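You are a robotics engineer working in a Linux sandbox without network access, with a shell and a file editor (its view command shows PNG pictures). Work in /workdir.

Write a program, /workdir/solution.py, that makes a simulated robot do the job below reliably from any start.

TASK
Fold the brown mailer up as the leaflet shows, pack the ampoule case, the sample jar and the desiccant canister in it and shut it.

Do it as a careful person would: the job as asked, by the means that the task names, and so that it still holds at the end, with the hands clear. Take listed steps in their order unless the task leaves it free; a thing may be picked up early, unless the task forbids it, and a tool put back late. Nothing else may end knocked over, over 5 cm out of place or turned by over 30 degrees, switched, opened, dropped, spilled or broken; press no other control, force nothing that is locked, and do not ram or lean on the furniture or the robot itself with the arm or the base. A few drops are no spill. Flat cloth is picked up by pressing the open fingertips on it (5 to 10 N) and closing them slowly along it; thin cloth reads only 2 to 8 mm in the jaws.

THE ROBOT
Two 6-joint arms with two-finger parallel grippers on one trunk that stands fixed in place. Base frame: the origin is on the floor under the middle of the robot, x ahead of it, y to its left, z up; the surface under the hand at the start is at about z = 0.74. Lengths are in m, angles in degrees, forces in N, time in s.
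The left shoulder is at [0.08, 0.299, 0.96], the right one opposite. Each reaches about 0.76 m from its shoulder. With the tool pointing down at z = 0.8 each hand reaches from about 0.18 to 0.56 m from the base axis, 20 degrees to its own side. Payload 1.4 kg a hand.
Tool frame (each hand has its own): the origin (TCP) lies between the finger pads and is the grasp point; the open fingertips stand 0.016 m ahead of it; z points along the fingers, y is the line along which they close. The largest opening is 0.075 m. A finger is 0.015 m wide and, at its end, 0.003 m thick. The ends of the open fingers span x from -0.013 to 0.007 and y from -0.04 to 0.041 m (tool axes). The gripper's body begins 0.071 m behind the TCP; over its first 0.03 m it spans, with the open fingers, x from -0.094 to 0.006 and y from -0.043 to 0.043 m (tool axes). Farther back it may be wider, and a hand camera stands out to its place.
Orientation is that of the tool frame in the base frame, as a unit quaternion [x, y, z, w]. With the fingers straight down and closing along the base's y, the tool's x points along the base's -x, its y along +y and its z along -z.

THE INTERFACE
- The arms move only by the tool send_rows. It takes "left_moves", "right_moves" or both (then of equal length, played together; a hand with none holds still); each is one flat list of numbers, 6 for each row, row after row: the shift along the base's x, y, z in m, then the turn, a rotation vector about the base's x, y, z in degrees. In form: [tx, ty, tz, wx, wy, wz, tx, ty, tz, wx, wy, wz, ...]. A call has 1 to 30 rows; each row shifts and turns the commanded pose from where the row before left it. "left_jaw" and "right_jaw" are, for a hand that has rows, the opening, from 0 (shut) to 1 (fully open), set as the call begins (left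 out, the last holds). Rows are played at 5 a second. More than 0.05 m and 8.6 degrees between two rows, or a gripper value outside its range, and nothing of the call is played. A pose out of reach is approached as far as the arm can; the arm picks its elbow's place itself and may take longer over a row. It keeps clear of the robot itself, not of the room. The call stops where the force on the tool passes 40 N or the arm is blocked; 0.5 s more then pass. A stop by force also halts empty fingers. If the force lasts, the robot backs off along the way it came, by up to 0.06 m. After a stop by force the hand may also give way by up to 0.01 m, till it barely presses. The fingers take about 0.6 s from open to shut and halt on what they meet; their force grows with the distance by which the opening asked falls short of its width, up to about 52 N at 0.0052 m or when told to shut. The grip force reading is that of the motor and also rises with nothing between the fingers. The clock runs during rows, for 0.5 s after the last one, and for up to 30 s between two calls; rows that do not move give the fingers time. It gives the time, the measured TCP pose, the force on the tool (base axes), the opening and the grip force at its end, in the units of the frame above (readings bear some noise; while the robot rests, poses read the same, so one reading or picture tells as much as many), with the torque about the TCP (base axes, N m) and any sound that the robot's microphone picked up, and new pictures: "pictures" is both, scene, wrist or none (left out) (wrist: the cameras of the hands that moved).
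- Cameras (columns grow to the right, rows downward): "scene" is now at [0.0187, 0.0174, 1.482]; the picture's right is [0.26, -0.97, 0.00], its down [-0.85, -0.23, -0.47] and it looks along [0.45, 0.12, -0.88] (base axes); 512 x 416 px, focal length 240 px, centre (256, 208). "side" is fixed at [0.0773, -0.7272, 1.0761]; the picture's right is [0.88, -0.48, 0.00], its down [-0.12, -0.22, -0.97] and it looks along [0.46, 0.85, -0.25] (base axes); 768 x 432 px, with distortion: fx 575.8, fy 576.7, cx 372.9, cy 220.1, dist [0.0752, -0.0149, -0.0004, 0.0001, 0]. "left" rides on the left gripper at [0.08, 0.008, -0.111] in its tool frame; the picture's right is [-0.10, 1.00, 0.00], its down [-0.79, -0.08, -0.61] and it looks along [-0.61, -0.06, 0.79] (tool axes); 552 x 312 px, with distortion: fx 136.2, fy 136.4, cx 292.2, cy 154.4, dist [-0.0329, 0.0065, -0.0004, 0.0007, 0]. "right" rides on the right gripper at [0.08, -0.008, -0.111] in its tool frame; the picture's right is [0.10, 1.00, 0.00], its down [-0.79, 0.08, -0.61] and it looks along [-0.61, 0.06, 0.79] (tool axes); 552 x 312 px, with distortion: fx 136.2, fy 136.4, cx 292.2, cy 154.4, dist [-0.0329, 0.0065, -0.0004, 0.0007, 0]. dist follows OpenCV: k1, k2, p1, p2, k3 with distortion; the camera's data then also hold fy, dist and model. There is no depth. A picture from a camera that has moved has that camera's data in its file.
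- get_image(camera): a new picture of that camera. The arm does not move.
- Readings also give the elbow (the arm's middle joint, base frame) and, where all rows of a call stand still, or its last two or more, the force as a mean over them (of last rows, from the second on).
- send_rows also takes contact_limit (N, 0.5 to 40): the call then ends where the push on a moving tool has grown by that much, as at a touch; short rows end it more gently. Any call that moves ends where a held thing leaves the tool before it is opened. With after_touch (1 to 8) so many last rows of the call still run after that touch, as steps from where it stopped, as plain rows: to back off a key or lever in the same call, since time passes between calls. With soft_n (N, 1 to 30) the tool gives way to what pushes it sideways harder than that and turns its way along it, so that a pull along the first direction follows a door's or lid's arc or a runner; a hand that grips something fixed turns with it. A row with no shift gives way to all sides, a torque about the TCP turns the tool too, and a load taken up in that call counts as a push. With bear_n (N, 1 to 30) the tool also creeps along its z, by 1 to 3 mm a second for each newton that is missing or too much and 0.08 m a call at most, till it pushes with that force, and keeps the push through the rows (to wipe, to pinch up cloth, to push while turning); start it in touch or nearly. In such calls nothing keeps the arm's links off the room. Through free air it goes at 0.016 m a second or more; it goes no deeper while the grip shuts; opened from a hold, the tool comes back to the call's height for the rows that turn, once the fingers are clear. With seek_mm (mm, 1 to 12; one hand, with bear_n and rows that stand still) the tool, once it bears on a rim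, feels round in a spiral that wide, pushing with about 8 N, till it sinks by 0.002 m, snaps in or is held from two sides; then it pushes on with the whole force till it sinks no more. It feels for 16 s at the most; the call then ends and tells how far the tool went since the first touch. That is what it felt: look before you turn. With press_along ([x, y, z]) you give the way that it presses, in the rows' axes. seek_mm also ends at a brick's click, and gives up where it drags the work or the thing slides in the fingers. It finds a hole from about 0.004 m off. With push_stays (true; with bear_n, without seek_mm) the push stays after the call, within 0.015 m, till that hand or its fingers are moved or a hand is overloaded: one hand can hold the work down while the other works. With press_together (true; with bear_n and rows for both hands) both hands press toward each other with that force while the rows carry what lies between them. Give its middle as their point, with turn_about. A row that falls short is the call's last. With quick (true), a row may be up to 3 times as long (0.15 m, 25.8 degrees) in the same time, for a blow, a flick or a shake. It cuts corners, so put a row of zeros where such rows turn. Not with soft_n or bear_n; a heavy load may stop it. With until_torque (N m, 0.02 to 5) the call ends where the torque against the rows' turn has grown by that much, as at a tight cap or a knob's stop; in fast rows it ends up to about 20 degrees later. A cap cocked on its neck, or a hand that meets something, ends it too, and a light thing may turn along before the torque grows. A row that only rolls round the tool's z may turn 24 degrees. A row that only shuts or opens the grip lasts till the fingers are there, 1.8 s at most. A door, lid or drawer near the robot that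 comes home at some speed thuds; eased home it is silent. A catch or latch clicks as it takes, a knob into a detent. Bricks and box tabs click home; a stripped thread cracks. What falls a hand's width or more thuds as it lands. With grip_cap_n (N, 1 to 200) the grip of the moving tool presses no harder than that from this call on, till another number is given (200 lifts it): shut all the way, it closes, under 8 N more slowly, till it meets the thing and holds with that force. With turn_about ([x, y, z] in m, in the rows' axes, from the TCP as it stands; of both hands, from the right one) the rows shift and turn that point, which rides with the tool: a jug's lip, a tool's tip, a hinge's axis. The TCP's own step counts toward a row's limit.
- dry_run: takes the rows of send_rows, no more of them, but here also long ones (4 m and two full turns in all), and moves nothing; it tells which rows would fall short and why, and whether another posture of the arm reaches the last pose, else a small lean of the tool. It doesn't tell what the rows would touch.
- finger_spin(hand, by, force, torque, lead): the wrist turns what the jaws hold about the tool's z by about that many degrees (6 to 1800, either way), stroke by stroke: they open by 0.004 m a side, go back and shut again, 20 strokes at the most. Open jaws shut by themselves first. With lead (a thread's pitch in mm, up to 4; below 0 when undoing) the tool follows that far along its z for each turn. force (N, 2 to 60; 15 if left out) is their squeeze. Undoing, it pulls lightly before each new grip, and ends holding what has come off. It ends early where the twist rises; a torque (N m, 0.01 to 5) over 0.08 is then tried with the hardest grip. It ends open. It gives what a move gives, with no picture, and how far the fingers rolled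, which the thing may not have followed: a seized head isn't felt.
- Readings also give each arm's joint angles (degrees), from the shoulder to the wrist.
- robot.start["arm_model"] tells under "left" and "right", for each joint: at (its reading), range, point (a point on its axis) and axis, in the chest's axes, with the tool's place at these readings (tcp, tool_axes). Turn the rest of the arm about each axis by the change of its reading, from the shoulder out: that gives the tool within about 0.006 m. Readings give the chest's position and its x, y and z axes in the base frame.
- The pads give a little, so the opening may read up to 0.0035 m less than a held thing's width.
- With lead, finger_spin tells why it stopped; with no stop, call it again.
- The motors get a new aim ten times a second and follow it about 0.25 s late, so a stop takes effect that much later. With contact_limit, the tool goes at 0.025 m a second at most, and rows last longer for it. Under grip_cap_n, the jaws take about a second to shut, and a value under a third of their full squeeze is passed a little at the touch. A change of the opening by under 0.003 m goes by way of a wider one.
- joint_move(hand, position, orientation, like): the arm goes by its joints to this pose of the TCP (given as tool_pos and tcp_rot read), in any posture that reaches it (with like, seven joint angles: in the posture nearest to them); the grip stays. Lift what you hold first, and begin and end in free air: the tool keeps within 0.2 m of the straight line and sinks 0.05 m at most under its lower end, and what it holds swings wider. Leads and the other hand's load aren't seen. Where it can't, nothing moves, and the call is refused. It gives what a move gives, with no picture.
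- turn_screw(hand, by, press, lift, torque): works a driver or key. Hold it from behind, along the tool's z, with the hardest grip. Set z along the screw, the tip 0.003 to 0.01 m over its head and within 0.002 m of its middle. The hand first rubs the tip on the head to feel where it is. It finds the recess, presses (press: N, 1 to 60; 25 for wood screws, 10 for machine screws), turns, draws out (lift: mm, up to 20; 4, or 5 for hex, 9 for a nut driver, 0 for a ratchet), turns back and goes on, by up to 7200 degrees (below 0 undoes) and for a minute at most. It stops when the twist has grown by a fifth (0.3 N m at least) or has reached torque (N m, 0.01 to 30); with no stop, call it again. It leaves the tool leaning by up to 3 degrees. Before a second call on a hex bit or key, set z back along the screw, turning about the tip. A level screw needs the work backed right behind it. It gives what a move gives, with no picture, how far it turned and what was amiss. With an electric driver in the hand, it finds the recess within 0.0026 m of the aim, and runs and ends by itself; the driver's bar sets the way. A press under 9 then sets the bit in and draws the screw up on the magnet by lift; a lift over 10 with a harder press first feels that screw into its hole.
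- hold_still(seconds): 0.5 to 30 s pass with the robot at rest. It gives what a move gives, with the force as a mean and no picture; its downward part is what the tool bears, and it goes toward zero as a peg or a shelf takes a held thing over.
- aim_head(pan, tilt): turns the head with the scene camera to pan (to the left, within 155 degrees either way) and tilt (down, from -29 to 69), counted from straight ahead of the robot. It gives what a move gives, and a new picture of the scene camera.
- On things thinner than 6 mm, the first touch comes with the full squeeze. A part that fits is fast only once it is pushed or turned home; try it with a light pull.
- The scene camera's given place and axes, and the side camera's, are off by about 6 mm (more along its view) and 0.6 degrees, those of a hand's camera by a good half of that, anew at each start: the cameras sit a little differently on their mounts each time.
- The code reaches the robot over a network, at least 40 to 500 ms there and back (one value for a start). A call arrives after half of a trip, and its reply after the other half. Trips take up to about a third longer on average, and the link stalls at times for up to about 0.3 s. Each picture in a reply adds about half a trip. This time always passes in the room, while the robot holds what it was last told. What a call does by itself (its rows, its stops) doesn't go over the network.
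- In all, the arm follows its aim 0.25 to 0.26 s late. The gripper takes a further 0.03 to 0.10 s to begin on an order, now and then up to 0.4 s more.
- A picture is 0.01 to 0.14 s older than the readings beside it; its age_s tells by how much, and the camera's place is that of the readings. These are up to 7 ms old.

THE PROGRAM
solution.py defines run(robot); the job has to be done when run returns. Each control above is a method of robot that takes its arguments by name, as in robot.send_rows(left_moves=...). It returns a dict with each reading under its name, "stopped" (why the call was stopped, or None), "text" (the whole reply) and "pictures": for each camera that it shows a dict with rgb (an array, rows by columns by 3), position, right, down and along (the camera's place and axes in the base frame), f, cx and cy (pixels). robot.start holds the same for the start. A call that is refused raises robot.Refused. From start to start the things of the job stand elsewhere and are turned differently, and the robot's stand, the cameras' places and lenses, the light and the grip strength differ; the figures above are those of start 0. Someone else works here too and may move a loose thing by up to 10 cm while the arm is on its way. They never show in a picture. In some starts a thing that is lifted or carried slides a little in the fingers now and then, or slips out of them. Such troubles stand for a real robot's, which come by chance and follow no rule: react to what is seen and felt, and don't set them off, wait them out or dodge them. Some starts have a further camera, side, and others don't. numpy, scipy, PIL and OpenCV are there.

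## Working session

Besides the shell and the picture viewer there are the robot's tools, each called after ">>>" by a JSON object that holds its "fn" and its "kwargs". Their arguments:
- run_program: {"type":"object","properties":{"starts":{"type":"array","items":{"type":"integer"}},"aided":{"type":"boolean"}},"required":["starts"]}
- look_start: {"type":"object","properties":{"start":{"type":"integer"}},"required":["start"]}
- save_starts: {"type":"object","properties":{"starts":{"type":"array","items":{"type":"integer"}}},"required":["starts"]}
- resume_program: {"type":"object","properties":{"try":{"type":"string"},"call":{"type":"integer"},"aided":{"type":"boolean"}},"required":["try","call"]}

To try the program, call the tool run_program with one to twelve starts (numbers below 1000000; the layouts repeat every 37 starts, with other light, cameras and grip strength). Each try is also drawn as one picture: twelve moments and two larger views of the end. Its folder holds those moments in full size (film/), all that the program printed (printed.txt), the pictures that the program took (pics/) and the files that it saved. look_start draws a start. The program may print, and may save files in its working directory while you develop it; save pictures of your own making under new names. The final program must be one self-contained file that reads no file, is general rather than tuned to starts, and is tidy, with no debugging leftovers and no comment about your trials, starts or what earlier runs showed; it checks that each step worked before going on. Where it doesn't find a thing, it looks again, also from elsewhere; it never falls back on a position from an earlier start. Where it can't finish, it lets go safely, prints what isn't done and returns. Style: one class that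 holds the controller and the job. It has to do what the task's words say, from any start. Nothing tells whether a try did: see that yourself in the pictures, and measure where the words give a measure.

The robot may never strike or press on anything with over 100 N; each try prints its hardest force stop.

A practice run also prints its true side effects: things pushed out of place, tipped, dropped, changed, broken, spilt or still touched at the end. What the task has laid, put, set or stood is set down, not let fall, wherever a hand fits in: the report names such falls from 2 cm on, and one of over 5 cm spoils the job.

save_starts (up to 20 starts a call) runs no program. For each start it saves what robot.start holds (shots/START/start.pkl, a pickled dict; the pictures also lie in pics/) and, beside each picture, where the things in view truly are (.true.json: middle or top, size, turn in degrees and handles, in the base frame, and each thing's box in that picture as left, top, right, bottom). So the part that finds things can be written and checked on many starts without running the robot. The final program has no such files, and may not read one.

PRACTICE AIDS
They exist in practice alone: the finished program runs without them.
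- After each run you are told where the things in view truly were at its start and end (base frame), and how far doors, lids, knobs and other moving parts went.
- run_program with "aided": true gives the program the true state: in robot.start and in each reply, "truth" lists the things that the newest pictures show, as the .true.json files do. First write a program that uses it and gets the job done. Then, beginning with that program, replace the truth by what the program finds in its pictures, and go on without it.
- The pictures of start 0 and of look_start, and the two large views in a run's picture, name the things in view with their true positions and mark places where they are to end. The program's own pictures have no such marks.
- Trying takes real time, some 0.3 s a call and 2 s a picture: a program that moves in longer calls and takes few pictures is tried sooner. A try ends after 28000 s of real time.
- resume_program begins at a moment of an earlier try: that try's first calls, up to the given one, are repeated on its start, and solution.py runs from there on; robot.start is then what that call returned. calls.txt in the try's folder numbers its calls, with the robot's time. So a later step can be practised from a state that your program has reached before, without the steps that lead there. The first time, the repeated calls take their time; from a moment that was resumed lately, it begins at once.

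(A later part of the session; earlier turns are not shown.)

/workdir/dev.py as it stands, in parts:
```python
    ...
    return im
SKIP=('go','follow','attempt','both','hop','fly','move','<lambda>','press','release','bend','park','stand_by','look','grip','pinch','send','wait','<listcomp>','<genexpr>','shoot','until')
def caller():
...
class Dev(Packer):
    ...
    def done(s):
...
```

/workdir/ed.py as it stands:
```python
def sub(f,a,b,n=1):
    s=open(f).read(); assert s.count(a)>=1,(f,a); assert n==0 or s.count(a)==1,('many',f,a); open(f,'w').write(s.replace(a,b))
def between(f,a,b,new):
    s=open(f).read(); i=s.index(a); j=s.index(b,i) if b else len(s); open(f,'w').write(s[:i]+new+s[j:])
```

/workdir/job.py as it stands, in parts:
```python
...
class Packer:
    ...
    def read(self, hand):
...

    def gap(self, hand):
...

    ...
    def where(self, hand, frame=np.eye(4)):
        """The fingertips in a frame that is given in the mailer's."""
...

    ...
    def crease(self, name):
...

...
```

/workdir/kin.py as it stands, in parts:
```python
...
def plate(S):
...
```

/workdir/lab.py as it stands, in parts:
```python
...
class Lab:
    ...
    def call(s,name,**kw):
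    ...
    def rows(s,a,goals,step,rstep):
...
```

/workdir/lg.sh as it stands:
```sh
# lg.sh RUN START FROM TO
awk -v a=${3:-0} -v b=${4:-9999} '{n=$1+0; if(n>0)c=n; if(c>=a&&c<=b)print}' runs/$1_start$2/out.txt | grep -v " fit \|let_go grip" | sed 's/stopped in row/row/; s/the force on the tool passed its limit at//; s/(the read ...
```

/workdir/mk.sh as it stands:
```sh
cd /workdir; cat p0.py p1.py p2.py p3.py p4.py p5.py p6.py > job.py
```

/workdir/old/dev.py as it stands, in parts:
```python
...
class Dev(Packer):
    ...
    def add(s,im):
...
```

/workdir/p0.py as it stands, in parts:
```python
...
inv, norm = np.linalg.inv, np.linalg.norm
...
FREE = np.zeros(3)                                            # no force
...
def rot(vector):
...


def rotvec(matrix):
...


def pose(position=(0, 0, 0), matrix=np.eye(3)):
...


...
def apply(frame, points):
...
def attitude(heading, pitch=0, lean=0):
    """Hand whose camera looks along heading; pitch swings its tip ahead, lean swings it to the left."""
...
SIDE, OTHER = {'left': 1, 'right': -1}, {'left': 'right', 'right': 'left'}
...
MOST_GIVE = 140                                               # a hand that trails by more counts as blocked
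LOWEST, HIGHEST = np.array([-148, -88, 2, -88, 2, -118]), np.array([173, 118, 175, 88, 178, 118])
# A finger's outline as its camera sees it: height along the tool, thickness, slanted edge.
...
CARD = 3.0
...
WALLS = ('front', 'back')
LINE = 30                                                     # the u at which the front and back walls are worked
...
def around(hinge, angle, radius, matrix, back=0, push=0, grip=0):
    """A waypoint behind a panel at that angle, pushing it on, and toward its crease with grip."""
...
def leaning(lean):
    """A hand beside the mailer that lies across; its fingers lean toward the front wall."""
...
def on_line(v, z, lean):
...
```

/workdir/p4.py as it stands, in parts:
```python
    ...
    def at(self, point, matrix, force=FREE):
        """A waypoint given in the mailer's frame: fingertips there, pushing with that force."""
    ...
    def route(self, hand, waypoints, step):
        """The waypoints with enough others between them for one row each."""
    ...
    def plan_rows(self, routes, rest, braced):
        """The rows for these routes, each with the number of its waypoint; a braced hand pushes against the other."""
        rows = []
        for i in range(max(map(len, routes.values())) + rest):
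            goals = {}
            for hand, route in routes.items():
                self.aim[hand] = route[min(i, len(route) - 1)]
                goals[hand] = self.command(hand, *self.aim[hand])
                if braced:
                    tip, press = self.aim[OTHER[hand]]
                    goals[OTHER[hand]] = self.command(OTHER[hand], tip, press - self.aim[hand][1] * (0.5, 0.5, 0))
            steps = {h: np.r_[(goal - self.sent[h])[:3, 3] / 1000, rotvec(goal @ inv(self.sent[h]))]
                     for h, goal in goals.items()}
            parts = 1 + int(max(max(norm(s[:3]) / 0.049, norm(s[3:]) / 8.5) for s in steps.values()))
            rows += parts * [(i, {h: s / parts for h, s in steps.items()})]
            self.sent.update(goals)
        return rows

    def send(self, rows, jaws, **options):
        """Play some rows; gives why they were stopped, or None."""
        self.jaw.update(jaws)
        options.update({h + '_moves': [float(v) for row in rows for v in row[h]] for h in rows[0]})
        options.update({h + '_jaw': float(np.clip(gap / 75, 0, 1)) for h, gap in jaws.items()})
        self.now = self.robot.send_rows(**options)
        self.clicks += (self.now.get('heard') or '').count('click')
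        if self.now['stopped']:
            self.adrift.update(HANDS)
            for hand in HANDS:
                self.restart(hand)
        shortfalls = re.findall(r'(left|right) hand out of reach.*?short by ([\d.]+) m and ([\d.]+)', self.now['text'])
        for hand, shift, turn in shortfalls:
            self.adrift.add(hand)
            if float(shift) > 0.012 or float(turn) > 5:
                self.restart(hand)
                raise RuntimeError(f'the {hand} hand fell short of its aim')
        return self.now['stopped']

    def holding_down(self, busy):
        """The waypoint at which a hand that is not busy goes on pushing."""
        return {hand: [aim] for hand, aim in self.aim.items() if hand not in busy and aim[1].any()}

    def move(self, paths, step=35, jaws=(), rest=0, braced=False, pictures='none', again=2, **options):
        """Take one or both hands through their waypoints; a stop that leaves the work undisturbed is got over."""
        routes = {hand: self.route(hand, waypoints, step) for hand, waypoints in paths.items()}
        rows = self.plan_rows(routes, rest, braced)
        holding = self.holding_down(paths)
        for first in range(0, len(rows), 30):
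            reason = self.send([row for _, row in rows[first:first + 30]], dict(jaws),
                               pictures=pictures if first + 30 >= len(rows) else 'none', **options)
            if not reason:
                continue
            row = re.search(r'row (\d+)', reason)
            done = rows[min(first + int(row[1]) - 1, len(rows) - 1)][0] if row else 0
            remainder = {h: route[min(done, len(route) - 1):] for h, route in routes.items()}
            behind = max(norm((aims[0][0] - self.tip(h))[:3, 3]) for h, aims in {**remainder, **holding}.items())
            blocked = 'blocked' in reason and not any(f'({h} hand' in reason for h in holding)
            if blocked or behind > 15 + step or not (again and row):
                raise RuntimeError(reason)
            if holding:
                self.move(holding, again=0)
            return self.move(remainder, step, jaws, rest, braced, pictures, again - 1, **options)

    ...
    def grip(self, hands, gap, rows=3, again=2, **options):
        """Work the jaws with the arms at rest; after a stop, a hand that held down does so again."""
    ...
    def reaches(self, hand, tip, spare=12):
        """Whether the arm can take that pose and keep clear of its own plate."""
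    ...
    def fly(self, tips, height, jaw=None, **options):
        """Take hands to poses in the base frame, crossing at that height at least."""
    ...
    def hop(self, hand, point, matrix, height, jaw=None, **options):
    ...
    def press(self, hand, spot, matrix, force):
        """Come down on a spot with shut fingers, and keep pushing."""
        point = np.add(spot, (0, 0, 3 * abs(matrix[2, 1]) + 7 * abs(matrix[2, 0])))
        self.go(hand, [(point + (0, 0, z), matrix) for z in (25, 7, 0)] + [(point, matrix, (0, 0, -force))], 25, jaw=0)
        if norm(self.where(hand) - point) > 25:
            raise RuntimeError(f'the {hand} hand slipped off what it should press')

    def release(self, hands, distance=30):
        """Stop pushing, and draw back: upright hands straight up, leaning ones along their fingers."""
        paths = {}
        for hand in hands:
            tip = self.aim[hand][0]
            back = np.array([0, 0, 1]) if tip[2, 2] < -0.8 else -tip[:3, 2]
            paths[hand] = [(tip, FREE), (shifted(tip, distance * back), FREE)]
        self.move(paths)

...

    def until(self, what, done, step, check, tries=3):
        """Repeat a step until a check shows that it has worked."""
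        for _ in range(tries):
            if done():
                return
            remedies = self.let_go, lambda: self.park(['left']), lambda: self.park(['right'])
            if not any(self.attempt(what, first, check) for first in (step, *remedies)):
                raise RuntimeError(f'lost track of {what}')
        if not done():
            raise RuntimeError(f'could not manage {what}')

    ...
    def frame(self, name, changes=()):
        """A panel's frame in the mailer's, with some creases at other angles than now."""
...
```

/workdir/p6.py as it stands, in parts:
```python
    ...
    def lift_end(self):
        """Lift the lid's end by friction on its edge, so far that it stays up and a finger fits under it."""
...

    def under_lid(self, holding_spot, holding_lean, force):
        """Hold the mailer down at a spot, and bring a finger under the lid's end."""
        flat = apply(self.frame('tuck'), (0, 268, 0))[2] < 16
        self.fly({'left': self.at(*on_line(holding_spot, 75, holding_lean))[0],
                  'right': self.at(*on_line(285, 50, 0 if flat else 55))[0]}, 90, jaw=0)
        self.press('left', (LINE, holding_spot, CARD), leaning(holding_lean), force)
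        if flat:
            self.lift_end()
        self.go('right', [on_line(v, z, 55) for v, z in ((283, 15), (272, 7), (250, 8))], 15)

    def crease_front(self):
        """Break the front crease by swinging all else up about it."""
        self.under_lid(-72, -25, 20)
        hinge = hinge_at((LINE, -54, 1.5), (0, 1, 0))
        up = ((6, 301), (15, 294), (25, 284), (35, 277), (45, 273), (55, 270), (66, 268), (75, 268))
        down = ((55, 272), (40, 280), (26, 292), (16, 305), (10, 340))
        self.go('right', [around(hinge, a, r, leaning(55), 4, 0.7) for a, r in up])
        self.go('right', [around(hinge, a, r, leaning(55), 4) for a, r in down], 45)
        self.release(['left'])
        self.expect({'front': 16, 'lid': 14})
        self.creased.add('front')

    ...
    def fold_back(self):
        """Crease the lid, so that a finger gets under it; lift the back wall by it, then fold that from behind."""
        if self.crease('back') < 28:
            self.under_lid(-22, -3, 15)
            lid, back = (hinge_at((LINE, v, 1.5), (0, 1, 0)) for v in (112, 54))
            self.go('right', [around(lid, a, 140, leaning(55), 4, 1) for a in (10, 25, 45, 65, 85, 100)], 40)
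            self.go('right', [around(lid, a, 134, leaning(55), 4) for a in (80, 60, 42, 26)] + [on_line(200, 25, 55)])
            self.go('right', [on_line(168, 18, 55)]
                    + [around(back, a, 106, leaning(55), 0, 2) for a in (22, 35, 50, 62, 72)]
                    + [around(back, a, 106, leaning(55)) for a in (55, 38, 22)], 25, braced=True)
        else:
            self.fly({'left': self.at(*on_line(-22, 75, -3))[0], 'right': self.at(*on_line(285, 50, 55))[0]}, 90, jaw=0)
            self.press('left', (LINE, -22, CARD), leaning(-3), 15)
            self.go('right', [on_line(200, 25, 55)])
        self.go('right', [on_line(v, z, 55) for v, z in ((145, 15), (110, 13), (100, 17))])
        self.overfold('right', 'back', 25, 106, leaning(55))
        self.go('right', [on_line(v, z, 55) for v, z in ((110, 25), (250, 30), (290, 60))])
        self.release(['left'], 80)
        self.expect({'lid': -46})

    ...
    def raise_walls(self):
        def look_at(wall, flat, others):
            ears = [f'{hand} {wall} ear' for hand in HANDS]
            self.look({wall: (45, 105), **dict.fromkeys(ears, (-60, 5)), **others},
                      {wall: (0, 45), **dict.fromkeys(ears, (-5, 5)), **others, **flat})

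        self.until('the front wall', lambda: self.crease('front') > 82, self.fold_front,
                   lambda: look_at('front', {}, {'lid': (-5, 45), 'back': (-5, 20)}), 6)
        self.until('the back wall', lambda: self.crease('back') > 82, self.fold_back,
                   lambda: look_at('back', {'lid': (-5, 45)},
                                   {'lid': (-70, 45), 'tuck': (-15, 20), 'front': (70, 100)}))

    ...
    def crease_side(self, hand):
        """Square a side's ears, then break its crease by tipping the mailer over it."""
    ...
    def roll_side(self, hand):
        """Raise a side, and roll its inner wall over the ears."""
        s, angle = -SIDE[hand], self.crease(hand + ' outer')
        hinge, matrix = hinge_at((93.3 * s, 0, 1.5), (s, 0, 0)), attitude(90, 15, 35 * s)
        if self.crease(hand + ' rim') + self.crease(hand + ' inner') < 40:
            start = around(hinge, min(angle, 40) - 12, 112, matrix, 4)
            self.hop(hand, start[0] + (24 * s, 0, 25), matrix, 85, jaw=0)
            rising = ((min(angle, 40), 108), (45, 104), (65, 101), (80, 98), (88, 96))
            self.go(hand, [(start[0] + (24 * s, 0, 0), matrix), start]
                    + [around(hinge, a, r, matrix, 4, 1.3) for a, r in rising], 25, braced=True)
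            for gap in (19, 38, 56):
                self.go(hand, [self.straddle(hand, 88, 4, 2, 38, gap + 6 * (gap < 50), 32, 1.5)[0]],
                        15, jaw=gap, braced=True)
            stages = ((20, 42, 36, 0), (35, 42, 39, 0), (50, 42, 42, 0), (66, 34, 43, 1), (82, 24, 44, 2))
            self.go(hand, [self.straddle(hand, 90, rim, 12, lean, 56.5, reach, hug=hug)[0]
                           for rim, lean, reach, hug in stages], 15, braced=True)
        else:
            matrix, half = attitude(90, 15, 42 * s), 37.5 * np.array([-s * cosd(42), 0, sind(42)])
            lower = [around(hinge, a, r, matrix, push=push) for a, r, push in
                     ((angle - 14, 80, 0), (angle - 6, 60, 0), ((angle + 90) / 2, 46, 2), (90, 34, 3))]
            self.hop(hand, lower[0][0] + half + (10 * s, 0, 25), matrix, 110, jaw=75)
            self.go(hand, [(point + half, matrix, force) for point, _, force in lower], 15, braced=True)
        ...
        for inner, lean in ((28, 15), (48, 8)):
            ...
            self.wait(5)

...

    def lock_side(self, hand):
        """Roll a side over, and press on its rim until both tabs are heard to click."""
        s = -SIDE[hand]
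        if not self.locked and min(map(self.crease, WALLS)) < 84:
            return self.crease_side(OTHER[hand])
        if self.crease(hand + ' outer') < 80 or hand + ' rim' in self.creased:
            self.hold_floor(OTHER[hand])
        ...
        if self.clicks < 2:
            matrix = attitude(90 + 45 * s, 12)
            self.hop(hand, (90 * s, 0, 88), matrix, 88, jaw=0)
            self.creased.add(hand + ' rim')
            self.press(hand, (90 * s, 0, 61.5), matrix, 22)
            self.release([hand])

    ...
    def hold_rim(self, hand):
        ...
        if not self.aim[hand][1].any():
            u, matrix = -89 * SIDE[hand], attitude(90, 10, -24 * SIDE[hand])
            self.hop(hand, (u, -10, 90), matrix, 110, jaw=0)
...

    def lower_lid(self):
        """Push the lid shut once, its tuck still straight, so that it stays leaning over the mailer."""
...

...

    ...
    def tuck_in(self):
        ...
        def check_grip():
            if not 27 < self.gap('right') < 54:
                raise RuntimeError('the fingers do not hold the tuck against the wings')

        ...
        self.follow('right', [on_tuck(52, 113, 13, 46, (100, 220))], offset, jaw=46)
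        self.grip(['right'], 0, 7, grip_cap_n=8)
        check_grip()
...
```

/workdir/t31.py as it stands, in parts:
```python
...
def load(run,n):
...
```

```bash
cd /workdir; W=150 sh lg.sh 078 60 369 385 | sed 's/ jar=[^ ]*//; s/ can=[^ ]*//; s/ cas=[^ ]*//'; W=150 sh lg.sh 077 42 26 33; grep -l "short by" runs/0*/out.txt | tr '\n' ' '; sed -n 110,135p p1.py
```

```text
369 pinch_wing/release L -64,33,128 e26,43,34 F-3,-4,-9 M=478,-52,-90/0
370 fold_wings/stand_by L -143,32,173 e33,36,43 F6,13,-36 R 166,-23,123 e-3,-3,-7 F1,-1,3 g75 
370 SEARCH 490,-55,-95
370 SEE 476,-46,-90 err -2,6,0 Lwin=99(99) Rwin=104(99) lid=-48 s:392/413/428 l:202/224/354 r:181/194/384 3.0s 
-- turning the mailer call 370 t=1037 cpu=90
371 carry/park R 241,-153,315 e-5,-5,-5 F1,-2,4 g75 
372 carry/fly L -92,4,141 e-30,58,59 F0,0,0 g30 
!! Setback with turning the mailer: the left hand fell short of its aim
373 let_go L -94,1,137 e-1,-2,-4 F0,0,1 g30 
375 let_go/release L -97,-5,176 e-5,-8,-10 F0,0,1 g30 
376 let_go R 237,-156,311 e-4,-3,-3 F1,-1,2 g75 
378 straighten/stand_by L -186,-36,126 e-9,-10,-4 F2,3,-1 g30 R 161,-31,125 e-2,-4,-5 F1,-1,3 g75 
379 settle l 0,0,0 
382 SEE 476,-46,-90 err -2,6,0 s:399/423/428 l:80/85/376 r:180/190/387 0.8s 
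-- turning the mailer call 382 t=1060 cpu=92
383 carry/park R 239,-152,316 e-6,-5,-4 F1,-1,3 g75 
385 carry L -60,-54,38 e2,0,1 F0,0,-1 g30 
26 drag L -40,78,8 e1,7,4 F1,3,-6 R 61,-148,-1 e-4,2,-5 F1,-2,-2 Rfe=-18
27 drag L -118,-6,49 e-1,-2,-1 F0,1,-1 R 126,3,48 e-1,2,-1 F0,0,0 Rfe=-5 M=443,97,-144/0
28 lay_out/stand_by L -118,8,83 e-67,170,-47 F-22,-21,-23 R 127,3,86 e41,-268,-44 F0,0,0 
!! Setback with laying out the blank: the right hand fell short of its aim
29 let_go L -118,-6,90 e0,-14,7 F0,0,0 
!! Setback with laying out the blank: the left hand fell short of its aim
30 lay_out/park L -114,7,106 e-165,206,-214 F-9,-16,35 R 128,4,91 e-99,-354,-229 F0,0,0 
!! Setback with laying out the blank: the right hand fell short of its aim
!! Gave up: lost track of laying out the blank. Not done: laying out the blank, raising the front and back walls, turning the mailer, folding in the e
31 let_go L -114,-7,138 e0,-14,31 F0,0,0 
!! The hands could not be taken clear: the left hand fell short of its aim.
END call 31 t=105 cpu=25 
runs/006_start8/out.txt runs/007_start8/out.txt runs/010_start8/out.txt runs/012_start8/out.txt runs/025_start36/out.txt runs/030_start36/out.txt runs/040_start36/out.txt runs/041_start36/out.txt runs/051_start36/out.txt runs/053_start36/out.txt runs/056_start36/out.txt runs/057_start36/out.txt runs/071_start0/out.txt         """Where the fingertips really are."""
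        return self.tool(hand, inverse(hand, self.read(hand))[0] - FLEX * self.strain(hand), self.x) @ TIP

    def strain(self, hand):
        """How far a load holds each joint back from its command."""
        return inverse(hand, self.sent[hand])[0] - self.slack[hand] - inverse(hand, self.read(hand))[0]

    @staticmethod
    def levers(hand, angles):
        tool, points, axes = forward(hand, angles)
        return np.cross(axes, (tool @ TIP)[:3, 3] - points)

    def effort(self, hand):
        """The force with which the fingertips push, in the mailer's frame."""
        levers = self.levers(hand, inverse(hand, self.read(hand))[0]) / (STIFFNESS * FRICTION)[:, None]
        return np.linalg.lstsq(levers, self.strain(hand) / FRICTION, rcond=None)[0] @ self.box()[:3, :3]

    def where(self, hand, frame=np.eye(4)):
        """The fingertips in a frame that is given in the mailer's."""
        return (inv(self.box() @ frame) @ self.tip(hand))[:3, 3]

    def motor_angles(self, hand, tip):
        offsets, base, tool, _ = self.arm_errors(hand, self.x)
        angles, reach = inverse(hand, inv(base) @ tip @ inv(tool @ TIP))
        return angles - offsets, reach
```

```bash
cd /workdir; cat > t37.py <<'E'
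import pickle,glob,re,numpy as np
for f in sorted(glob.glob('runs/0[2-7][0-9]_start*/log.pkl')):
    if 'short by' not in open(f.replace('log.pkl','out.txt')).read(): continue
    L=pickle.load(open(f,'rb'))
    for e in L:
        if len(e)!=4: continue
        n,name,k,r=e
        for h,row,why,a,b in re.findall(r'(left|right) hand out of reach.*?\(row (\d+): (.*?); short by ([\d.]+) m and ([\d.]+)',r.get('text','')):
            R=np.reshape(k[h+'_moves'],(-1,6)); s=R[int(row)-1]
            print(f[5:16],n,h,row,len(R),why[:28],'| row %.0f mm %.1f'%(1000*np.linalg.norm(s[:3]),np.linalg.norm(s[3:])),'short',a,b,'F',r[h+'_force'])
E
python t37.py
```

```text
071_start0/ 393 left 13 27 the arm would meet the other | row 14 mm 5.1 short 0.007 3.0 F [-1.8, 1.3, -1.7]
071_start0/ 394 left 2 9 the arm would meet the other | row 18 mm 2.0 short 0.017 2.0 F [0.3, 1.1, 1.5]
071_start0/ 398 right 2 3 the arm would meet the other | row 27 mm 3.9 short 0.026 4.0 F [-2.4, -0.7, 0.4]
```

```bash
cd /workdir; for h in L R; do grep -h "hold_rim/press $h" runs/07[789]_start*/out.txt | awk '{print $4}' | cut -d, -f1,3 | sort -n | tr '\n' ' '; echo; done; grep -h "tuck_in grip" runs/07[789]_start*/out.txt | awk '{print $4}' | sort -n | tr '\n' ' '; echo; W=150 sh lg.sh 078 60 336 369 | sed 's/ jar=[^ ]*//; s/ can=[^ ]*//; s/ cas=[^ ]*//' | grep -A3 "hold_rim"
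```

```text
-131,0 -95,55 -92,56 -92,56 -92,58 -92,59 -92,59 -92,59 -91,58 -91,58 -91,58 -91,59 -90,57 -90,57 -90,57 -90,58 -90,58 -90,58 -90,59 -90,59 -90,59 -90,59 -90,59 -90,61 -90,63 -89,57 -89,58 -89,58 -89,59 -89,60 -89,61 -89,61 -89,61 -88,58 -88,58 -88,59 -88,59 -88,60 -88,60 -88,60 -88,60 -88,60 -88,60 -88,61 -87,57 -87,58 -87,58 -87,58 -87,58 -87,58 -87,59 -87,59 -87,59 -87,60 -87,60 -87,60 -87,62 -87,63 -86,57 -85,58 
86,61 87,58 88,59 88,59 88,59 88,61 89,57 89,57 89,57 89,57 89,57 89,58 89,58 89,60 89,61 89,61 90,56 90,61 91,56 91,57 91,58 91,59 91,59 92,59 92,59 93,53 93,55 93,56 94,56 139,0 
30.8 31.0/4N 31.2/6N 31.9 32.2/11N 32.4 32.8 32.8 32.9 33.2 33.2 33.9/10N 34.0 34.1/9N 34.2 34.2/10N 34.4 34.4 34.5 34.6/8N 34.7 34.9/6N 35.0/10N 35.1 35.2 35.4 35.7 35.8/6N 36.1/11N 
344 hold_rim/press L -131,-56,0 e-41,-46,-63 F-1,-2,-10 
346 pinch_wing R 114,104,100 e-1,-1,1 F0,0,1 g48 
347 pinch_wing R 94,99,100 e-8,-4,-2 F0,0,1 g48 lid=-51 Rwin=61 M=455,-26,-86/0
348 pinch_wing R 78,99,105 e-13,-5,0 F1,-1,-1 g48 Rwin=63 M=451,-15,-83/0
--
358 hold_rim/press L -95,-19,55 e-5,-9,-9 F-1,-1,-26 
360 pinch_wing R 113,100,106 e0,0,2 F0,1,2 g48 
361 pinch_wing R 96,96,107 e-4,-2,0 F-1,0,-1 g48 lid=-48 Rwin=83
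362 pinch_wing R 83,96,106 e-6,-3,-1 F-1,0,1 g48 Rwin=105
```

```bash
cd /workdir
cat > solution.py <<'E'
import re, numpy as np
def run(robot):
    def go(rows):
        r = robot.send_rows(left_moves=[float(v) for v in np.ravel(rows)])
        return r, re.findall(r'\(row (\d+): (.*?); short by ([\d.]+) m and ([\d.]+)', r['text'])
    def ref():
        go([[-.03, -.03, -.03, 0, 0, 0]] * 1)
        print(np.round(1000 * np.array(go([[.01, .01, .01, 0, 0, 0]] * 3 + [[0] * 6])[0]['left_tool_pos']), 1))
    ref(); ref()
    for step in ([.04, 0, 0, 0, 0, 0], [.04, 0, 0, 0, 0, 0], [0, -.03, 0, 0, 0, 0], [0, -.03, 0, 0, 0, 0], [0, 0, .03, 0, 0, 0]):
        step = np.array(step)
        r, s = go([step] * 14)
        n = int(s[0][0]) - float(s[0][2]) / np.linalg.norm(step) if s else 14
        print(s, end=' ')
        go([-step * n / 14] * 14)
        ref()
E
```

```text
(no output)
```

>>> {"fn": "run_program", "kwargs": {"starts": [0], "aided": true}}

```text
start 0: the program crashed; ended at 0 s after 1 calls; force stops 0; side effects: none; picture: runs/083_start0/film.png
truly, at the start (base frame, m): brown mailer middle [0.449, 0.107, 0.742], turned -72.0 degrees; ampoule case middle [0.337, -0.204, 0.749], turned 98.0 degrees; brown mailer inside top [0.453, 0.108, 0.743], turned -72.0 degrees; sample jar middle [0.33, 0.352, 0.752], turned -32.0 degrees; desiccant canister middle [0.508, 0.336, 0.748], turned 88.0 degrees; brown mailer right front ear middle [0.407, -0.026, 0.741], turned to -0.0 degrees (shut 90.0, open 0.0); brown mailer front wall middle [0.371, 0.082, 0.741], turned to 0.0 degrees (shut 90.0, open 0.0); brown mailer left inner wall middle [0.391, 0.285, 0.742], turned to 0.0 degrees (shut 90.0, open 0.0); brown mailer left wall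 top middle [0.401, 0.254, 0.742], turned to -0.0 degrees (shut 90.0, open 0.0); brown mailer left front ear middle [0.336, 0.19, 0.741], turned to -0.0 degrees (shut 90.0, open 0.0); brown mailer right outer wall middle [0.487, -0.009, 0.742], turned to 0.0 degrees (shut 90.0, open 0.0); brown mailer left outer wall middle [0.411, 0.224, 0.742], turned to -0.0 degrees (shut 90.0, open 0.0); brown mailer right wall top middle [0.497, -0.04, 0.742], turned to 0.0 degrees (shut 90.0, open 0.0); brown mailer right inner wall middle [0.507, -0.07, 0.742], turned to 0.0 degrees (shut 90.0, open 0.0); brown mailer left back ear middle [0.492, 0.241, 0.742], turned to 0.0 degrees (shut 90.0, open 0.0); brown mailer right back ear middle [0.562, 0.025, 0.742], turned to 0.0 degrees (shut 90.0, open 0.0)
truly, at the end (base frame, m): brown mailer middle [0.449, 0.107, 0.742], turned -72.0 degrees; ampoule case middle [0.337, -0.204, 0.749], turned 98.0 degrees; brown mailer inside top [0.453, 0.108, 0.743], turned -72.0 degrees; sample jar middle [0.33, 0.352, 0.752], turned -32.0 degrees; desiccant canister middle [0.508, 0.336, 0.748], turned 88.0 degrees; brown mailer right front ear middle [0.407, -0.026, 0.741], turned to -0.0 degrees (shut 90.0, open 0.0); brown mailer front wall middle [0.371, 0.082, 0.741], turned to 0.0 degrees (shut 90.0, open 0.0); brown mailer left inner wall middle [0.391, 0.285, 0.742], turned to 0.0 degrees (shut 90.0, open 0.0); brown mailer left wall top middle [0.401, 0.254, 0.742], turned to -0.0 degrees (shut 90.0, open 0.0); brown mailer left front ear middle [0.336, 0.19, 0.741], turned to -0.0 degrees (shut 90.0, open 0.0); brown mailer right outer wall middle [0.487, -0.009, 0.742], turned to 0.0 degrees (shut 90.0, open 0.0); brown mailer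 left outer wall middle [0.411, 0.224, 0.742], turned to -0.0 degrees (shut 90.0, open 0.0); brown mailer right wall top middle [0.497, -0.04, 0.742], turned to 0.0 degrees (shut 90.0, open 0.0); brown mailer right inner wall middle [0.507, -0.07, 0.742], turned to 0.0 degrees (shut 90.0, open 0.0); brown mailer left back ear middle [0.492, 0.241, 0.742], turned to 0.0 degrees (shut 90.0, open 0.0); brown mailer right back ear middle [0.562, 0.025, 0.742], turned to 0.0 degrees (shut 90.0, open 0.0)
truly, parts that move: brown mailer right front ear turns from 90 (shut) to 0 (open) degrees: -0 at the start, -0 to -0 on the way, -0 at the end; brown mailer front wall turns from 90 (shut) to 0 (open) degrees: 0 at the start, 0 to 0 on the way, 0 at the end; brown mailer left inner wall turns from 90 (shut) to 0 (open) degrees: 0 at the start, 0 to 0 on the way, 0 at the end; brown mailer left wall top turns from 90 (shut) to 0 (open) degrees: -0 at the start, -0 to -0 on the way, -0 at the end; brown mailer left front ear turns from 90 (shut) to 0 (open) degrees: -0 at the start, -0 to -0 on the way, -0 at the end; brown mailer right outer wall turns from 90 (shut) to 0 (open) degrees: 0 at the start, 0 to 0 on the way, 0 at the end; brown mailer left outer wall turns from 90 (shut) to 0 (open) degrees: -0 at the start, -0 to -0 on the way, -0 at the end; brown mailer right wall top turns from 90 (shut) to 0 (open) degrees: 0 at the start, 0 to 0 on the way, 0 at the end
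Traceback (most recent call last):
  File "solution.py", line 9, in run
    ref(); ref()
    ~~~^^
  File "solution.py", line 7, in ref
    go([[-.03, -.03, -.03, 0, 0, 0]] * 1)
    ~~^^^^^^^^^^^^^^^^^^^^^^^^^^^^^^^^^^^
  File "solution.py", line 4, in go
    r = robot.send_rows(left_moves=[float(v) for v in np.ravel(rows)])
Refused: row 1 steps farther than a row can; nothing moved
```

```bash
cd /workdir; sed -i 's/go(\[\[-.03, -.03, -.03, 0, 0, 0\]\] \* 1)/go([[-.015, -.015, -.015, 0, 0, 0]] * 2)/' solution.py; grep -n "015" solution.py
```

```text
7:        go([[-.015, -.015, -.015, 0, 0, 0]] * 2)
```

>>> {"fn": "run_program", "kwargs": {"starts": [0], "aided": true}}

```text
start 0: the program ran to its end; ended at 41 s after 24 calls; force stops 0; side effects: none; picture: runs/084_start0/film.png
truly, at the start (base frame, m): brown mailer middle [0.449, 0.107, 0.742], turned -72.0 degrees; ampoule case middle [0.337, -0.204, 0.749], turned 98.0 degrees; brown mailer inside top [0.453, 0.108, 0.743], turned -72.0 degrees; sample jar middle [0.33, 0.352, 0.752], turned -32.0 degrees; desiccant canister middle [0.508, 0.336, 0.748], turned 88.0 degrees; brown mailer right front ear middle [0.407, -0.026, 0.741], turned to -0.0 degrees (shut 90.0, open 0.0); brown mailer front wall middle [0.371, 0.082, 0.741], turned to 0.0 degrees (shut 90.0, open 0.0); brown mailer left inner wall middle [0.391, 0.285, 0.742], turned to 0.0 degrees (shut 90.0, open 0.0); brown mailer left wall top middle [0.401, 0.254, 0.742], turned to -0.0 degrees (shut 90.0, open 0.0); brown mailer left front ear middle [0.336, 0.19, 0.741], turned to -0.0 degrees (shut 90.0, open 0.0); brown mailer right outer wall middle [0.487, -0.009, 0.742], turned to 0.0 degrees (shut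 90.0, open 0.0); brown mailer left outer wall middle [0.411, 0.224, 0.742], turned to -0.0 degrees (shut 90.0, open 0.0); brown mailer right wall top middle [0.497, -0.04, 0.742], turned to 0.0 degrees (shut 90.0, open 0.0); brown mailer right inner wall middle [0.507, -0.07, 0.742], turned to 0.0 degrees (shut 90.0, open 0.0); brown mailer left back ear middle [0.492, 0.241, 0.742], turned to 0.0 degrees (shut 90.0, open 0.0); brown mailer right back ear middle [0.562, 0.025, 0.742], turned to 0.0 degrees (shut 90.0, open 0.0)
truly, at the end (base frame, m): brown mailer middle [0.449, 0.107, 0.742], turned -72.0 degrees; ampoule case middle [0.337, -0.204, 0.749], turned 98.0 degrees; brown mailer inside top [0.453, 0.108, 0.743], turned -72.0 degrees; sample jar middle [0.33, 0.352, 0.752], turned -32.0 degrees; desiccant canister middle [0.508, 0.336, 0.748], turned 88.0 degrees; brown mailer right front ear middle [0.407, -0.026, 0.741], turned to -0.0 degrees (shut 90.0, open 0.0); brown mailer front wall middle [0.371, 0.082, 0.741], turned to 0.0 degrees (shut 90.0, open 0.0); brown mailer left inner wall middle [0.391, 0.285, 0.742], turned to 0.0 degrees (shut 90.0, open 0.0); brown mailer left wall top middle [0.401, 0.254, 0.742], turned to -0.0 degrees (shut 90.0, open 0.0); brown mailer left front ear middle [0.336, 0.19, 0.741], turned to -0.0 degrees (shut 90.0, open 0.0); brown mailer left outer wall middle [0.411, 0.224, 0.742], turned to -0.0 degrees (shut 90.0, open 0.0); brown mailer right outer wall middle [0.487, -0.009, 0.742], turned to 0.0 degrees (shut 90.0, open 0.0); brown mailer right wall top middle [0.497, -0.04, 0.742], turned to 0.0 degrees (shut 90.0, open 0.0); brown mailer right inner wall middle [0.507, -0.07, 0.742], turned to 0.0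 degrees (shut 90.0, open 0.0); brown mailer left back ear middle [0.492, 0.241, 0.742], turned to 0.0 degrees (shut 90.0, open 0.0); brown mailer right back ear middle [0.562, 0.025, 0.742], turned to 0.0 degrees (shut 90.0, open 0.0)
truly, parts that move: brown mailer right front ear turns from 90 (shut) to 0 (open) degrees: -0 at the start, -0 to -0 on the way, -0 at the end; brown mailer front wall turns from 90 (shut) to 0 (open) degrees: 0 at the start, 0 to 0 on the way, 0 at the end; brown mailer left inner wall turns from 90 (shut) to 0 (open) degrees: 0 at the start, 0 to 0 on the way, 0 at the end; brown mailer left wall top turns from 90 (shut) to 0 (open) degrees: -0 at the start, -0 to -0 on the way, -0 at the end; brown mailer left front ear turns from 90 (shut) to 0 (open) degrees: -0 at the start, -0 to -0 on the way, -0 at the end; brown mailer right outer wall turns from 90 (shut) to 0 (open) degrees: 0 at the start, 0 to 0 on the way, 0 at the end; brown mailer left outer wall turns from 90 (shut) to 0 (open) degrees: -0 at the start, -0 to -0 on the way, -0 at the end; brown mailer right wall top turns from 90 (shut) to 0 (open) degrees: 0 at the start, 0 to 0 on the way, 0 at the end
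[ 305.5  288.6 1022. ]
[ 305.   289.7 1020.1]
[('3', 'joint 4 at its end (1 is at the shoulder)', '0.042', '0.0')] [ 305.   286.8 1017.7]
[('3', 'joint 4 at its end (1 is at the shoulder)', '0.04', '0.0')] [ 305.5  290.5 1020.7]
[('7', 'the arm would meet the other arm', '0.017', '0.0')] [ 307.3  292.3 1021.1]
[('7', 'the arm would meet the other arm', '0.022', '0.0')] [ 306.9  290.2 1020.3]
[('1', 'joint 4 at its end (1 is at the shoulder)', '0.016', '0.0')] [ 307.5  290.6 1020.6]
```

```bash
cd /workdir; for f in runs/07[89]_start*/out.txt runs/081_start123/out.txt; do echo -n "${f:5:12} "; grep -A6 -m1 "^-- the back wall" $f | tail -5 | grep fold_back | sed 's/^[0-9]* fold_back R [^ ]* //; s/ F[^ ]*//; s/ [LR][a-z]*=[^ ]*//g; s/ tuck=[^ ]*//; s/ front=[^ ]*//; s/ jar=[^ ]*//; s/ can=[^ ]*//; s/ cas=[^ ]*//' | tr '\n' '|'; echo; done | cut -c1-190
```

```text
078_start48/ e-1,2,-5 back=13 lid=85|e-1,0,0 back=0 lid=38|e0,1,-1 back=3 lid=50 M=391,119,171/0|e0,13,-10 back=6 lid=55 M=391,120,171/0|
078_start50/ e0,2,-5 back=16 lid=81|e-2,0,1 back=3 lid=37|e0,1,-1 back=6 lid=47 M=405,118,169/0|e1,11,-8 back=10 lid=51 M=405,119,169/0|
078_start52/ e2,1,-3 back=14 lid=83|e2,-1,0 back=0 lid=38|e-1,0,3 lid=54 M=395,116,-177/0|e-16,6,8 back=10 lid=65 M=395,125,-172/0|
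078_start53/ e1,3,-2 back=13 lid=84|e0,-1,0 back=0 lid=38|e-2,1,3 lid=54 M=433,177,177/0|e-8,13,-6 back=2 lid=60 M=434,186,180/0|
078_start54/ e0,0,-5 back=17 lid=81|e2,1,0 back=4 lid=37|e3,0,-1 back=8 lid=46|e0,12,-5 back=11 lid=49 M=408,127,176/0|
078_start55/ e-1,1,-4 back=14 lid=84|e0,-1,-2 back=2 lid=39|e-1,2,-2 back=5 lid=49|e-2,12,-9 back=8 lid=53 M=389,138,175/0|
078_start56/ e0,2,-3 back=16 lid=82|e-1,-2,1 back=3 lid=38|e0,0,-2 back=5 lid=49|e1,13,-9 back=8 lid=53 M=396,158,177/0|
078_start57/ e1,2,-3 back=14 lid=83|e2,2,-2 back=0 lid=38|e-1,2,2 lid=53 M=390,119,-176/0|e-18,7,4 back=9 lid=58 M=390,128,-172/0|
078_start58/ e-3,3,-2 back=17 lid=80|e-1,0,1 back=4 lid=36|e-2,2,4 back=2 lid=53 M=392,118,-176/0|e-15,10,2 back=11 lid=50 M=392,126,-172/0|
078_start59/ e0,3,-4 back=14 lid=83 M=421,96,179/0|e2,1,-1 back=0 lid=38|e0,1,4 lid=54 M=422,97,-180/0|e-14,10,-1 back=6 lid=58 M=422,105,-176/0|
078_start60/ e0,2,-2 back=14 lid=84|e2,2,-2 back=0 lid=39|e2,2,2 lid=53 M=445,-19,167/0|e-13,6,2 back=6 lid=60 M=448,-8,171/0|
078_start61/ e2,4,-3 back=21 lid=75|e0,0,1 back=6 lid=34|e0,0,-3 back=11 lid=41 M=391,121,-175/0|e-2,10,-4 back=14 lid=46 M=391,122,-175/0|
079_start62/ e1,3,-2 back=13 lid=85|e1,-1,0 back=0 lid=39|e-1,-1,4 lid=55 M=396,159,176/0|e-7,11,-6 back=3 lid=57 M=396,168,179/0|
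079_start63/ e0,2,-4 back=17 lid=81|e1,-1,-1 back=4 lid=36|e1,0,-2 back=6 lid=48|e-2,13,-7 back=10 lid=50 M=399,114,176/0|
079_start64/ e1,3,-2 back=14 lid=84|e1,0,-1 back=1 lid=38|e-1,1,3 back=0 lid=55 M=397,139,176/0|e-6,10,-6 back=5 M=398,148,179/0|
079_start65/ e0,2,-4 back=14 lid=84|e1,-1,-1 back=0 lid=38|e-2,2,3 lid=54 M=388,104,-176/0|e-19,9,7 back=10 lid=64 M=389,112,-172/0|
079_start66/ e-1,4,-3 back=15 lid=82|e2,0,-1 back=3 lid=38|e1,1,-2 back=5 lid=49 M=389,135,177/0|e-1,14,-9 back=6 lid=53 M=389,136,177/0|
079_start67/ e-1,2,-1 back=12 lid=85|e2,0,-1 back=0 lid=39|e-2,0,4 lid=55 M=403,104,176/0|e-14,9,1 back=8 lid=62 M=405,111,179/0|
079_start68/ e0,1,-3 back=14 lid=84|e2,-1,0 back=1 lid=38|e2,2,-1 back=3 lid=51 M=385,139,176/0|e2,13,-9 back=6 lid=55 M=385,140,176/0|
079_start70/ e0,2,-3 back=17 lid=80|e-2,1,-1 back=4 lid=36|e-1,2,-1 back=6 lid=47|e-2,10,-7 back=9 lid=51 M=404,97,177/0|
079_start71/ e2,5,-5 back=12 lid=84|e3,2,-2 back=0 lid=38|e1,5,1 lid=52 M=390,162,-176/0|e-13,9,0 back=4 lid=56 M=390,173,-172/0|
079_start72/ e0,1,4 back=43 lid=50|e-1,-1,-1 back=16 lid=21|e1,2,-1 back=23 lid=25|98 STOP fold_back stopped in row 3 (left hand): the force on the tool passed its limit at 40 N (the reading
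079_start73/ e-1,3,-3 back=15 lid=82|e0,0,1 back=2 lid=37|e2,1,-1 back=6 lid=47 M=401,157,-179/0|e0,13,-6 back=10 lid=50|
079_start77/ e-1,3,-3 back=18 lid=79|e0,0,0 back=5 lid=36|e0,1,0 back=7 lid=46|e0,11,-6 back=12 lid=49 M=410,121,175/0|
081_start123 e-1,4,-4 back=14 lid=83|e1,0,-1 back=0 lid=38|e0,3,1 lid=53 M=444,-51,162/0|e-13,6,0 back=7 lid=56 M=447,-37,167/0|
```

```bash
cd /workdir
cat > e11.py <<'E'
from ed import *
sub('p4.py',"""        rows = []
        for i in range(max(map(len""","""        rows, last = [], dict(self.sent)
        for i in range(max(map(len""")
sub('p4.py',"""            steps = {h: np.r_[(goal - self.sent[h])[:3, 3] / 1000, rotvec(goal @ inv(self.sent[h]))]
                     for h, goal in goals.items()}""","""            steps = {h: np.r_[(goal - last[h])[:3, 3] / 1000, rotvec(goal @ inv(last[h]))] for h, goal in goals.items()}""")
sub('p4.py',"self.sent.update(goals)","last.update(goals)")
sub('p4.py',"gives why they were stopped, or None","gives why they were cut short, or None")
between('p4.py',"        shortfalls = re.findall","    def holding_down",'''        return self.now['stopped'] or self.keep_track(rows)

    def keep_track(self, rows):
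        """Add up the rows that were played; one that is out of reach is played in part, and ends the call."""
        found = re.findall(SHORTFALL, self.now['text'])
        count = min((int(row) for _, row, _, _ in found), default=len(rows))
        lacks = {hand: 400 * float(shift) + float(turn) for hand, _, shift, turn in found}
        for hand in rows[0]:
            steps = np.array([row[hand] for row in rows[:count]])
            if lacks.get(hand):
                steps[-1] *= 1 - lacks[hand] / max(400 * norm(steps[-1, :3]) + norm(steps[-1, 3:]), lacks[hand])
            for step in steps:
                sent = self.sent[hand]
                self.sent[hand] = pose(sent[:3, 3] + 1000 * step[:3], rot(step[3:]) @ sent[:3, :3])
        if count < len(rows) or max(lacks.values(), default=0) > 6:
            return f'row {count} is out of reach'

''')
sub('p0.py',"LOWEST, HIGHEST =","SHORTFALL = r'(left|right) hand out of reach.*?row (\\d+).*?short by ([\\d.]+) m and ([\\d.]+)'\nLOWEST, HIGHEST =")
sub('p4.py',"""            remainder = {h: route[min(done, len(route) - 1):] for h, route in routes.items()}
""","""            remainder = {h: route[min(done, len(route) - 1):] for h, route in routes.items()}
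            if 'out of reach' in reason:
                self.aim.update({h: (self.tip(h), aims[0][1]) for h, aims in remainder.items()})
                remainder = {h: aims[1:] or aims for h, aims in remainder.items()}
""")
# wrist and plate
sub('p6.py','''    def under_lid(self''','''    def clear_of_plate(self, point, matrix, force=FREE):
        """A waypoint of the leaning right hand, turned as far as its wrist needs to pass the robot's plate."""
        turned = [rot((0, 0, angle)) @ matrix for angle in range(0, 21, 5)]
        return point, next((m for m in turned if self.reaches('right', self.at(point, m)[0])), matrix), force

    def lean_in(self, waypoints, step=35):
        self.go('right', [self.clear_of_plate(*waypoint) for waypoint in waypoints], step)

    def face_lid(self, lean, holding_spot, holding_lean, force):
        """Hold the mailer down at a spot with the left hand, and bring the right one before the lid's end."""
        self.fly({'left': self.at(*on_line(holding_spot, 75, holding_lean))[0],
                  'right': self.at(*self.clear_of_plate(*on_line(285, 50, lean)))[0]}, 90, jaw=0)
        self.press('left', (LINE, holding_spot, CARD), leaning(holding_lean), force)

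    def under_lid(self''')
between('p6.py',"    def under_lid(self","    def crease_front",'''    def under_lid(self, *holding):
        """Bring a finger under the lid's end."""
        flat = apply(self.frame('tuck'), (0, 268, 0))[2] < 16
        self.face_lid(0 if flat else 55, *holding)
        if flat:
            self.lift_end()
        self.lean_in([on_line(v, z, 55) for v, z in ((283, 15), (272, 7), (250, 8))], 15)

''')
sub('p6.py',"self.go('right', [around(hinge, a, r, leaning(55), 4, 0.7) for a, r in up])","self.lean_in([around(hinge, a, r, leaning(55), 4, 0.7) for a, r in up])")
sub('p6.py',"self.go('right', [around(hinge, a, r, leaning(55), 4) for a, r in down], 45)","self.lean_in([around(hinge, a, r, leaning(55), 4) for a, r in down], 45)")
sub('p6.py',"self.go('right', [around(lid, a, 140,","self.lean_in([around(lid, a, 140,")
sub('p6.py',"""            self.fly({'left': self.at(*on_line(-22, 75, -3))[0], 'right': self.at(*on_line(285, 50, 55))[0]}, 90, jaw=0)
            self.press('left', (LINE, -22, CARD), leaning(-3), 15)
""","""            self.face_lid(55, -22, -3, 15)
""")
sub('p6.py',"self.go('right', [on_line(v, z, 55) for v, z in ((110, 25),","self.lean_in([on_line(v, z, 55) for v, z in ((110, 25),")
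# a wall that is only just upright
sub('p4.py','''    def until(self, what, done, step, check, tries=3):
        """Repeat a step until a check shows that it has worked."""''','''    def until(self, what, done, step, check, tries=3, enough=None):
        """Repeat a step until a check shows that it has worked; after the last try, less may be enough."""''')
sub('p4.py',"        if not done():\n","        if not (enough or done)():\n")
sub('p6.py',"lambda: self.crease('back') > 82, self.fold_back","lambda: self.crease('back') > 85.5, self.fold_back")
sub('p6.py',"'front': (70, 100)}))","'front': (70, 100)}),\n                   enough=lambda: self.crease('back') > 80)")
sub('p6.py',"""        if not self.locked and min(map(self.crease, WALLS)) < 84:
            return self.crease_side(OTHER[hand])
""","""        if not self.locked and min(map(self.crease, WALLS)) < 84 and 'walls' not in self.creased:
            self.creased.add('walls')
            return self.crease_side(OTHER[hand])
        self.creased.discard('walls')
""")
sub('p6.py',"around(hinge, min(angle, 40) - 12, 112","around(hinge, np.clip(angle - 12, 5, 28), 112")
# the rim
between('p6.py',"            u, matrix = -89 * SIDE[hand]","    def lower_lid",'''            self.press_rim(hand, -10, attitude(90, 10, -24 * SIDE[hand]), 27, 110)

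''')
sub('p6.py','''    def lock_side(self''','''    def press_rim(self, hand, v, matrix, force, height):
        """Touch a side's rim lightly until the fingers are on its middle, and only then press."""
        spot = np.array([-SIDE[hand] * (90 - 5 * abs(matrix[2, 1])), v, 61.5])
        middle = spot[0]
        self.hop(hand, spot + (0, 0, 28), matrix, height, jaw=0)
        for _ in range(3):
            self.press(hand, spot, matrix, 5)
            u, _, z = self.where(hand)
            if abs(u - middle) < 2.5:
                break
            spot[0] += np.clip(0.7 * (middle - u), -4, 4)
        if z < 53:
            raise RuntimeError(f'the {hand} hand has missed the rim')
        self.bear_down(hand, force)

    def lock_side(self''')
sub('p6.py',"""            matrix = attitude(90 + 45 * s, 12)
            self.hop(hand, (90 * s, 0, 88), matrix, 88, jaw=0)
            self.creased.add(hand + ' rim')
            self.press(hand, (90 * s, 0, 61.5), matrix, 22)
""","""            self.creased.add(hand + ' rim')
            self.press_rim(hand, 0, attitude(90 - 45 * SIDE[hand], 12), 22, 88)
""")
sub('p6.py','''heard to click."""
        s = -SIDE[hand]
''','''heard to click."""
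''')
between('p4.py',"        self.go(hand, [(point + (0, 0, z), matrix) for z in (25, 7, 0)]","    def release",'''        self.bear_down(hand, force, [self.at(point + (0, 0, z), matrix) for z in (25, 7, 0)])

    def bear_down(self, hand, force, approach=()):
        tip = (approach or [self.aim[hand]])[-1][0]
        self.move({hand: [*approach, (tip, np.array((0.0, 0, -force)))]}, 25, {hand: 0})
        if norm((self.tip(hand) - tip)[:3, 3]) > 25:
            raise RuntimeError(f'the {hand} hand slipped off what it should press')

''')
# the tuck
sub('p6.py',"""            if not 27 < self.gap('right') < 54:
""","""            if self.gap('right') > 54 or self.now['right_finger_force'] < 1.5:
""")
sub('p6.py',"self.grip(['right'], 0, 7, grip_cap_n=8)","self.grip(['right'], 31, 7, grip_cap_n=8)            # no narrower, or the tuck is forced between the wings")
sub('dev.py',"'press','release','bend','park','stand_by','look',","'press','bear_down','lean_in','release','bend','park','stand_by','look',")
E
python e11.py && sh mk.sh && awk 'length>120' p?.py; python unused.py; grep -h "lock_side/press" runs/07[89]_start*/out.txt | cut -c1-100 | head -20; grep -h "tuck_in grip" runs/07[789]_start*/out.txt | awk '{print $4,$5}' | tr '\n' ';'; cat runs/082_start116/solution.py | head -40; cat runs/082_start116/out.txt | cut -c1-150 | sed 's/ jar=[^ ]*//; s/ can=[^ ]*//; s/ cas=[^ ]*//' | head -30
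```

```text
unused def run
unused def __init__
226 lock_side/press R 87,-2,63 e-3,-2,0 F0,1,-24 Rinn=106 Rrim=71
248 lock_side/press R 88,-1,62 e-2,-1,-1 F0,0,-23 Rinn=98 Rrim=81
255 lock_side/press R 112,-2,56 e22,-2,-7 F-3,-1,-22 Lout=26 Rinn=85 Rrim=95 M=433,45,-89/23
285 lock_side/press L -88,-3,63 e2,-3,0 F-1,0,-22 Linn=108 Lrim=70
305 lock_side/press L -88,-2,63 e2,-2,0 F0,0,-22 Linn=108 Lrim=70
325 lock_side/press L -88,-5,62 e2,-5,-1 F-1,0,-23 Linn=98 Lrim=81
242 lock_side/press R 88,-2,63 e-2,-2,0 F1,0,-21 Rinn=99 Rrim=81
239 lock_side/press R 99,-4,58 e9,-4,-5 F-1,-1,-21 Rinn=95 Rrim=84 M=437,57,-87/7
257 lock_side/press R 86,1,65 e-4,1,2 F0,0,-23 Rinn=90 Rrim=90
287 lock_side/press L -86,-2,64 e4,-2,1 F-1,0,-22 Linn=93 Lrim=88
247 lock_side/press R 89,-2,63 e-1,-2,0 F0,0,-23 Rinn=108
267 lock_side/press R 94,-1,62 e4,-1,-1 F0,0,-22 Lout=25 Rinn=99 Rrim=81 M=440,52,-91/2
242 STOP lock_side/press stopped in row 5 (right hand): the force on the tool passed its limit at 40
243 lock_side/press R 90,-1,62 e0,-1,-1 F0,0,-22 Rinn=99 Rrim=80 M=445,57,-92/0
243 lock_side/press R 90,-1,62 e0,-1,-1 F0,0,-22 
249 lock_side/press R 88,-4,62 e-2,-4,-1 F1,0,-21 Rinn=99 Rrim=80
278 lock_side/press L -87,-1,62 e3,-1,-1 F-1,0,-22 Linn=96 Lrim=84
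244 lock_side/press R 87,-2,62 e-3,-2,-1 F1,0,-22 Rinn=94 Rrim=87
230 lock_side/press R 90,-2,62 e0,-2,-1 F0,0,-21 Rinn=98 Rrim=81
260 lock_side/press L -90,-3,60 e0,-3,-3 F0,0,-21 Linn=99 Lrim=81
32.8 Lrim=87;34.2 lid=56;35.2 lid=55;35.1 lid=55;34.4 lid=53;32.9 tuck=116;35.4 lid=54;30.8 lid=57;34.4 lid=54;34.0 lid=55;34.5 lid=55;32.4 lid=58;33.2 lid=56;35.7 lid=52;32.8 lid=56;33.2 lid=55;34.7 lid=54;31.9 tuck=116;33.9/10N lid=53;34.6/8N lid=54;35.0/10N lid=56;35.8/6N lid=54;34.9/6N lid=52;34.1/9N lid=55;31.0/4N lid=59;31.2/6N lid=58;36.1/11N lid=54;34.2/10N lid=55;32.2/11N Lrim=89;import sys; sys.path.insert(0,'/workdir')
import pickle
from dev import *
def run(robot):
    P=Dev(robot,'/workdir/runs/081_start116/st331.pkl')
    def show(t):
        B,A,C=truth_of(P.robot.truth)
        if B is not None: P.x[BOX]=B[:3]
        for h in HANDS: P.restart(h)
        P.shown={}
        print(t,'R',I(P.where('right')),'L',I(P.where('left')),'g%.1f/%.0f'%(P.gap('right'),P.now['right_finger_force']),P.tr())
    P.now=dict(P.robot.get_image(camera='scene'),**{k:v for k,v in robot.start.items() if k not in('pictures','truth')})
    for c in ('left','right'): P.robot.get_image(camera=c)
    show('before')
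    P.now=P.robot.send_rows(right_moves=[0]*42,right_jaw=0,grip_cap_n=8,pictures='both'); P.robot.get_image(camera='left')
    show('after'); print(P.now['text'][:200])
RESYNC left 0,-3,0
RESYNC right -8,154,-84
```

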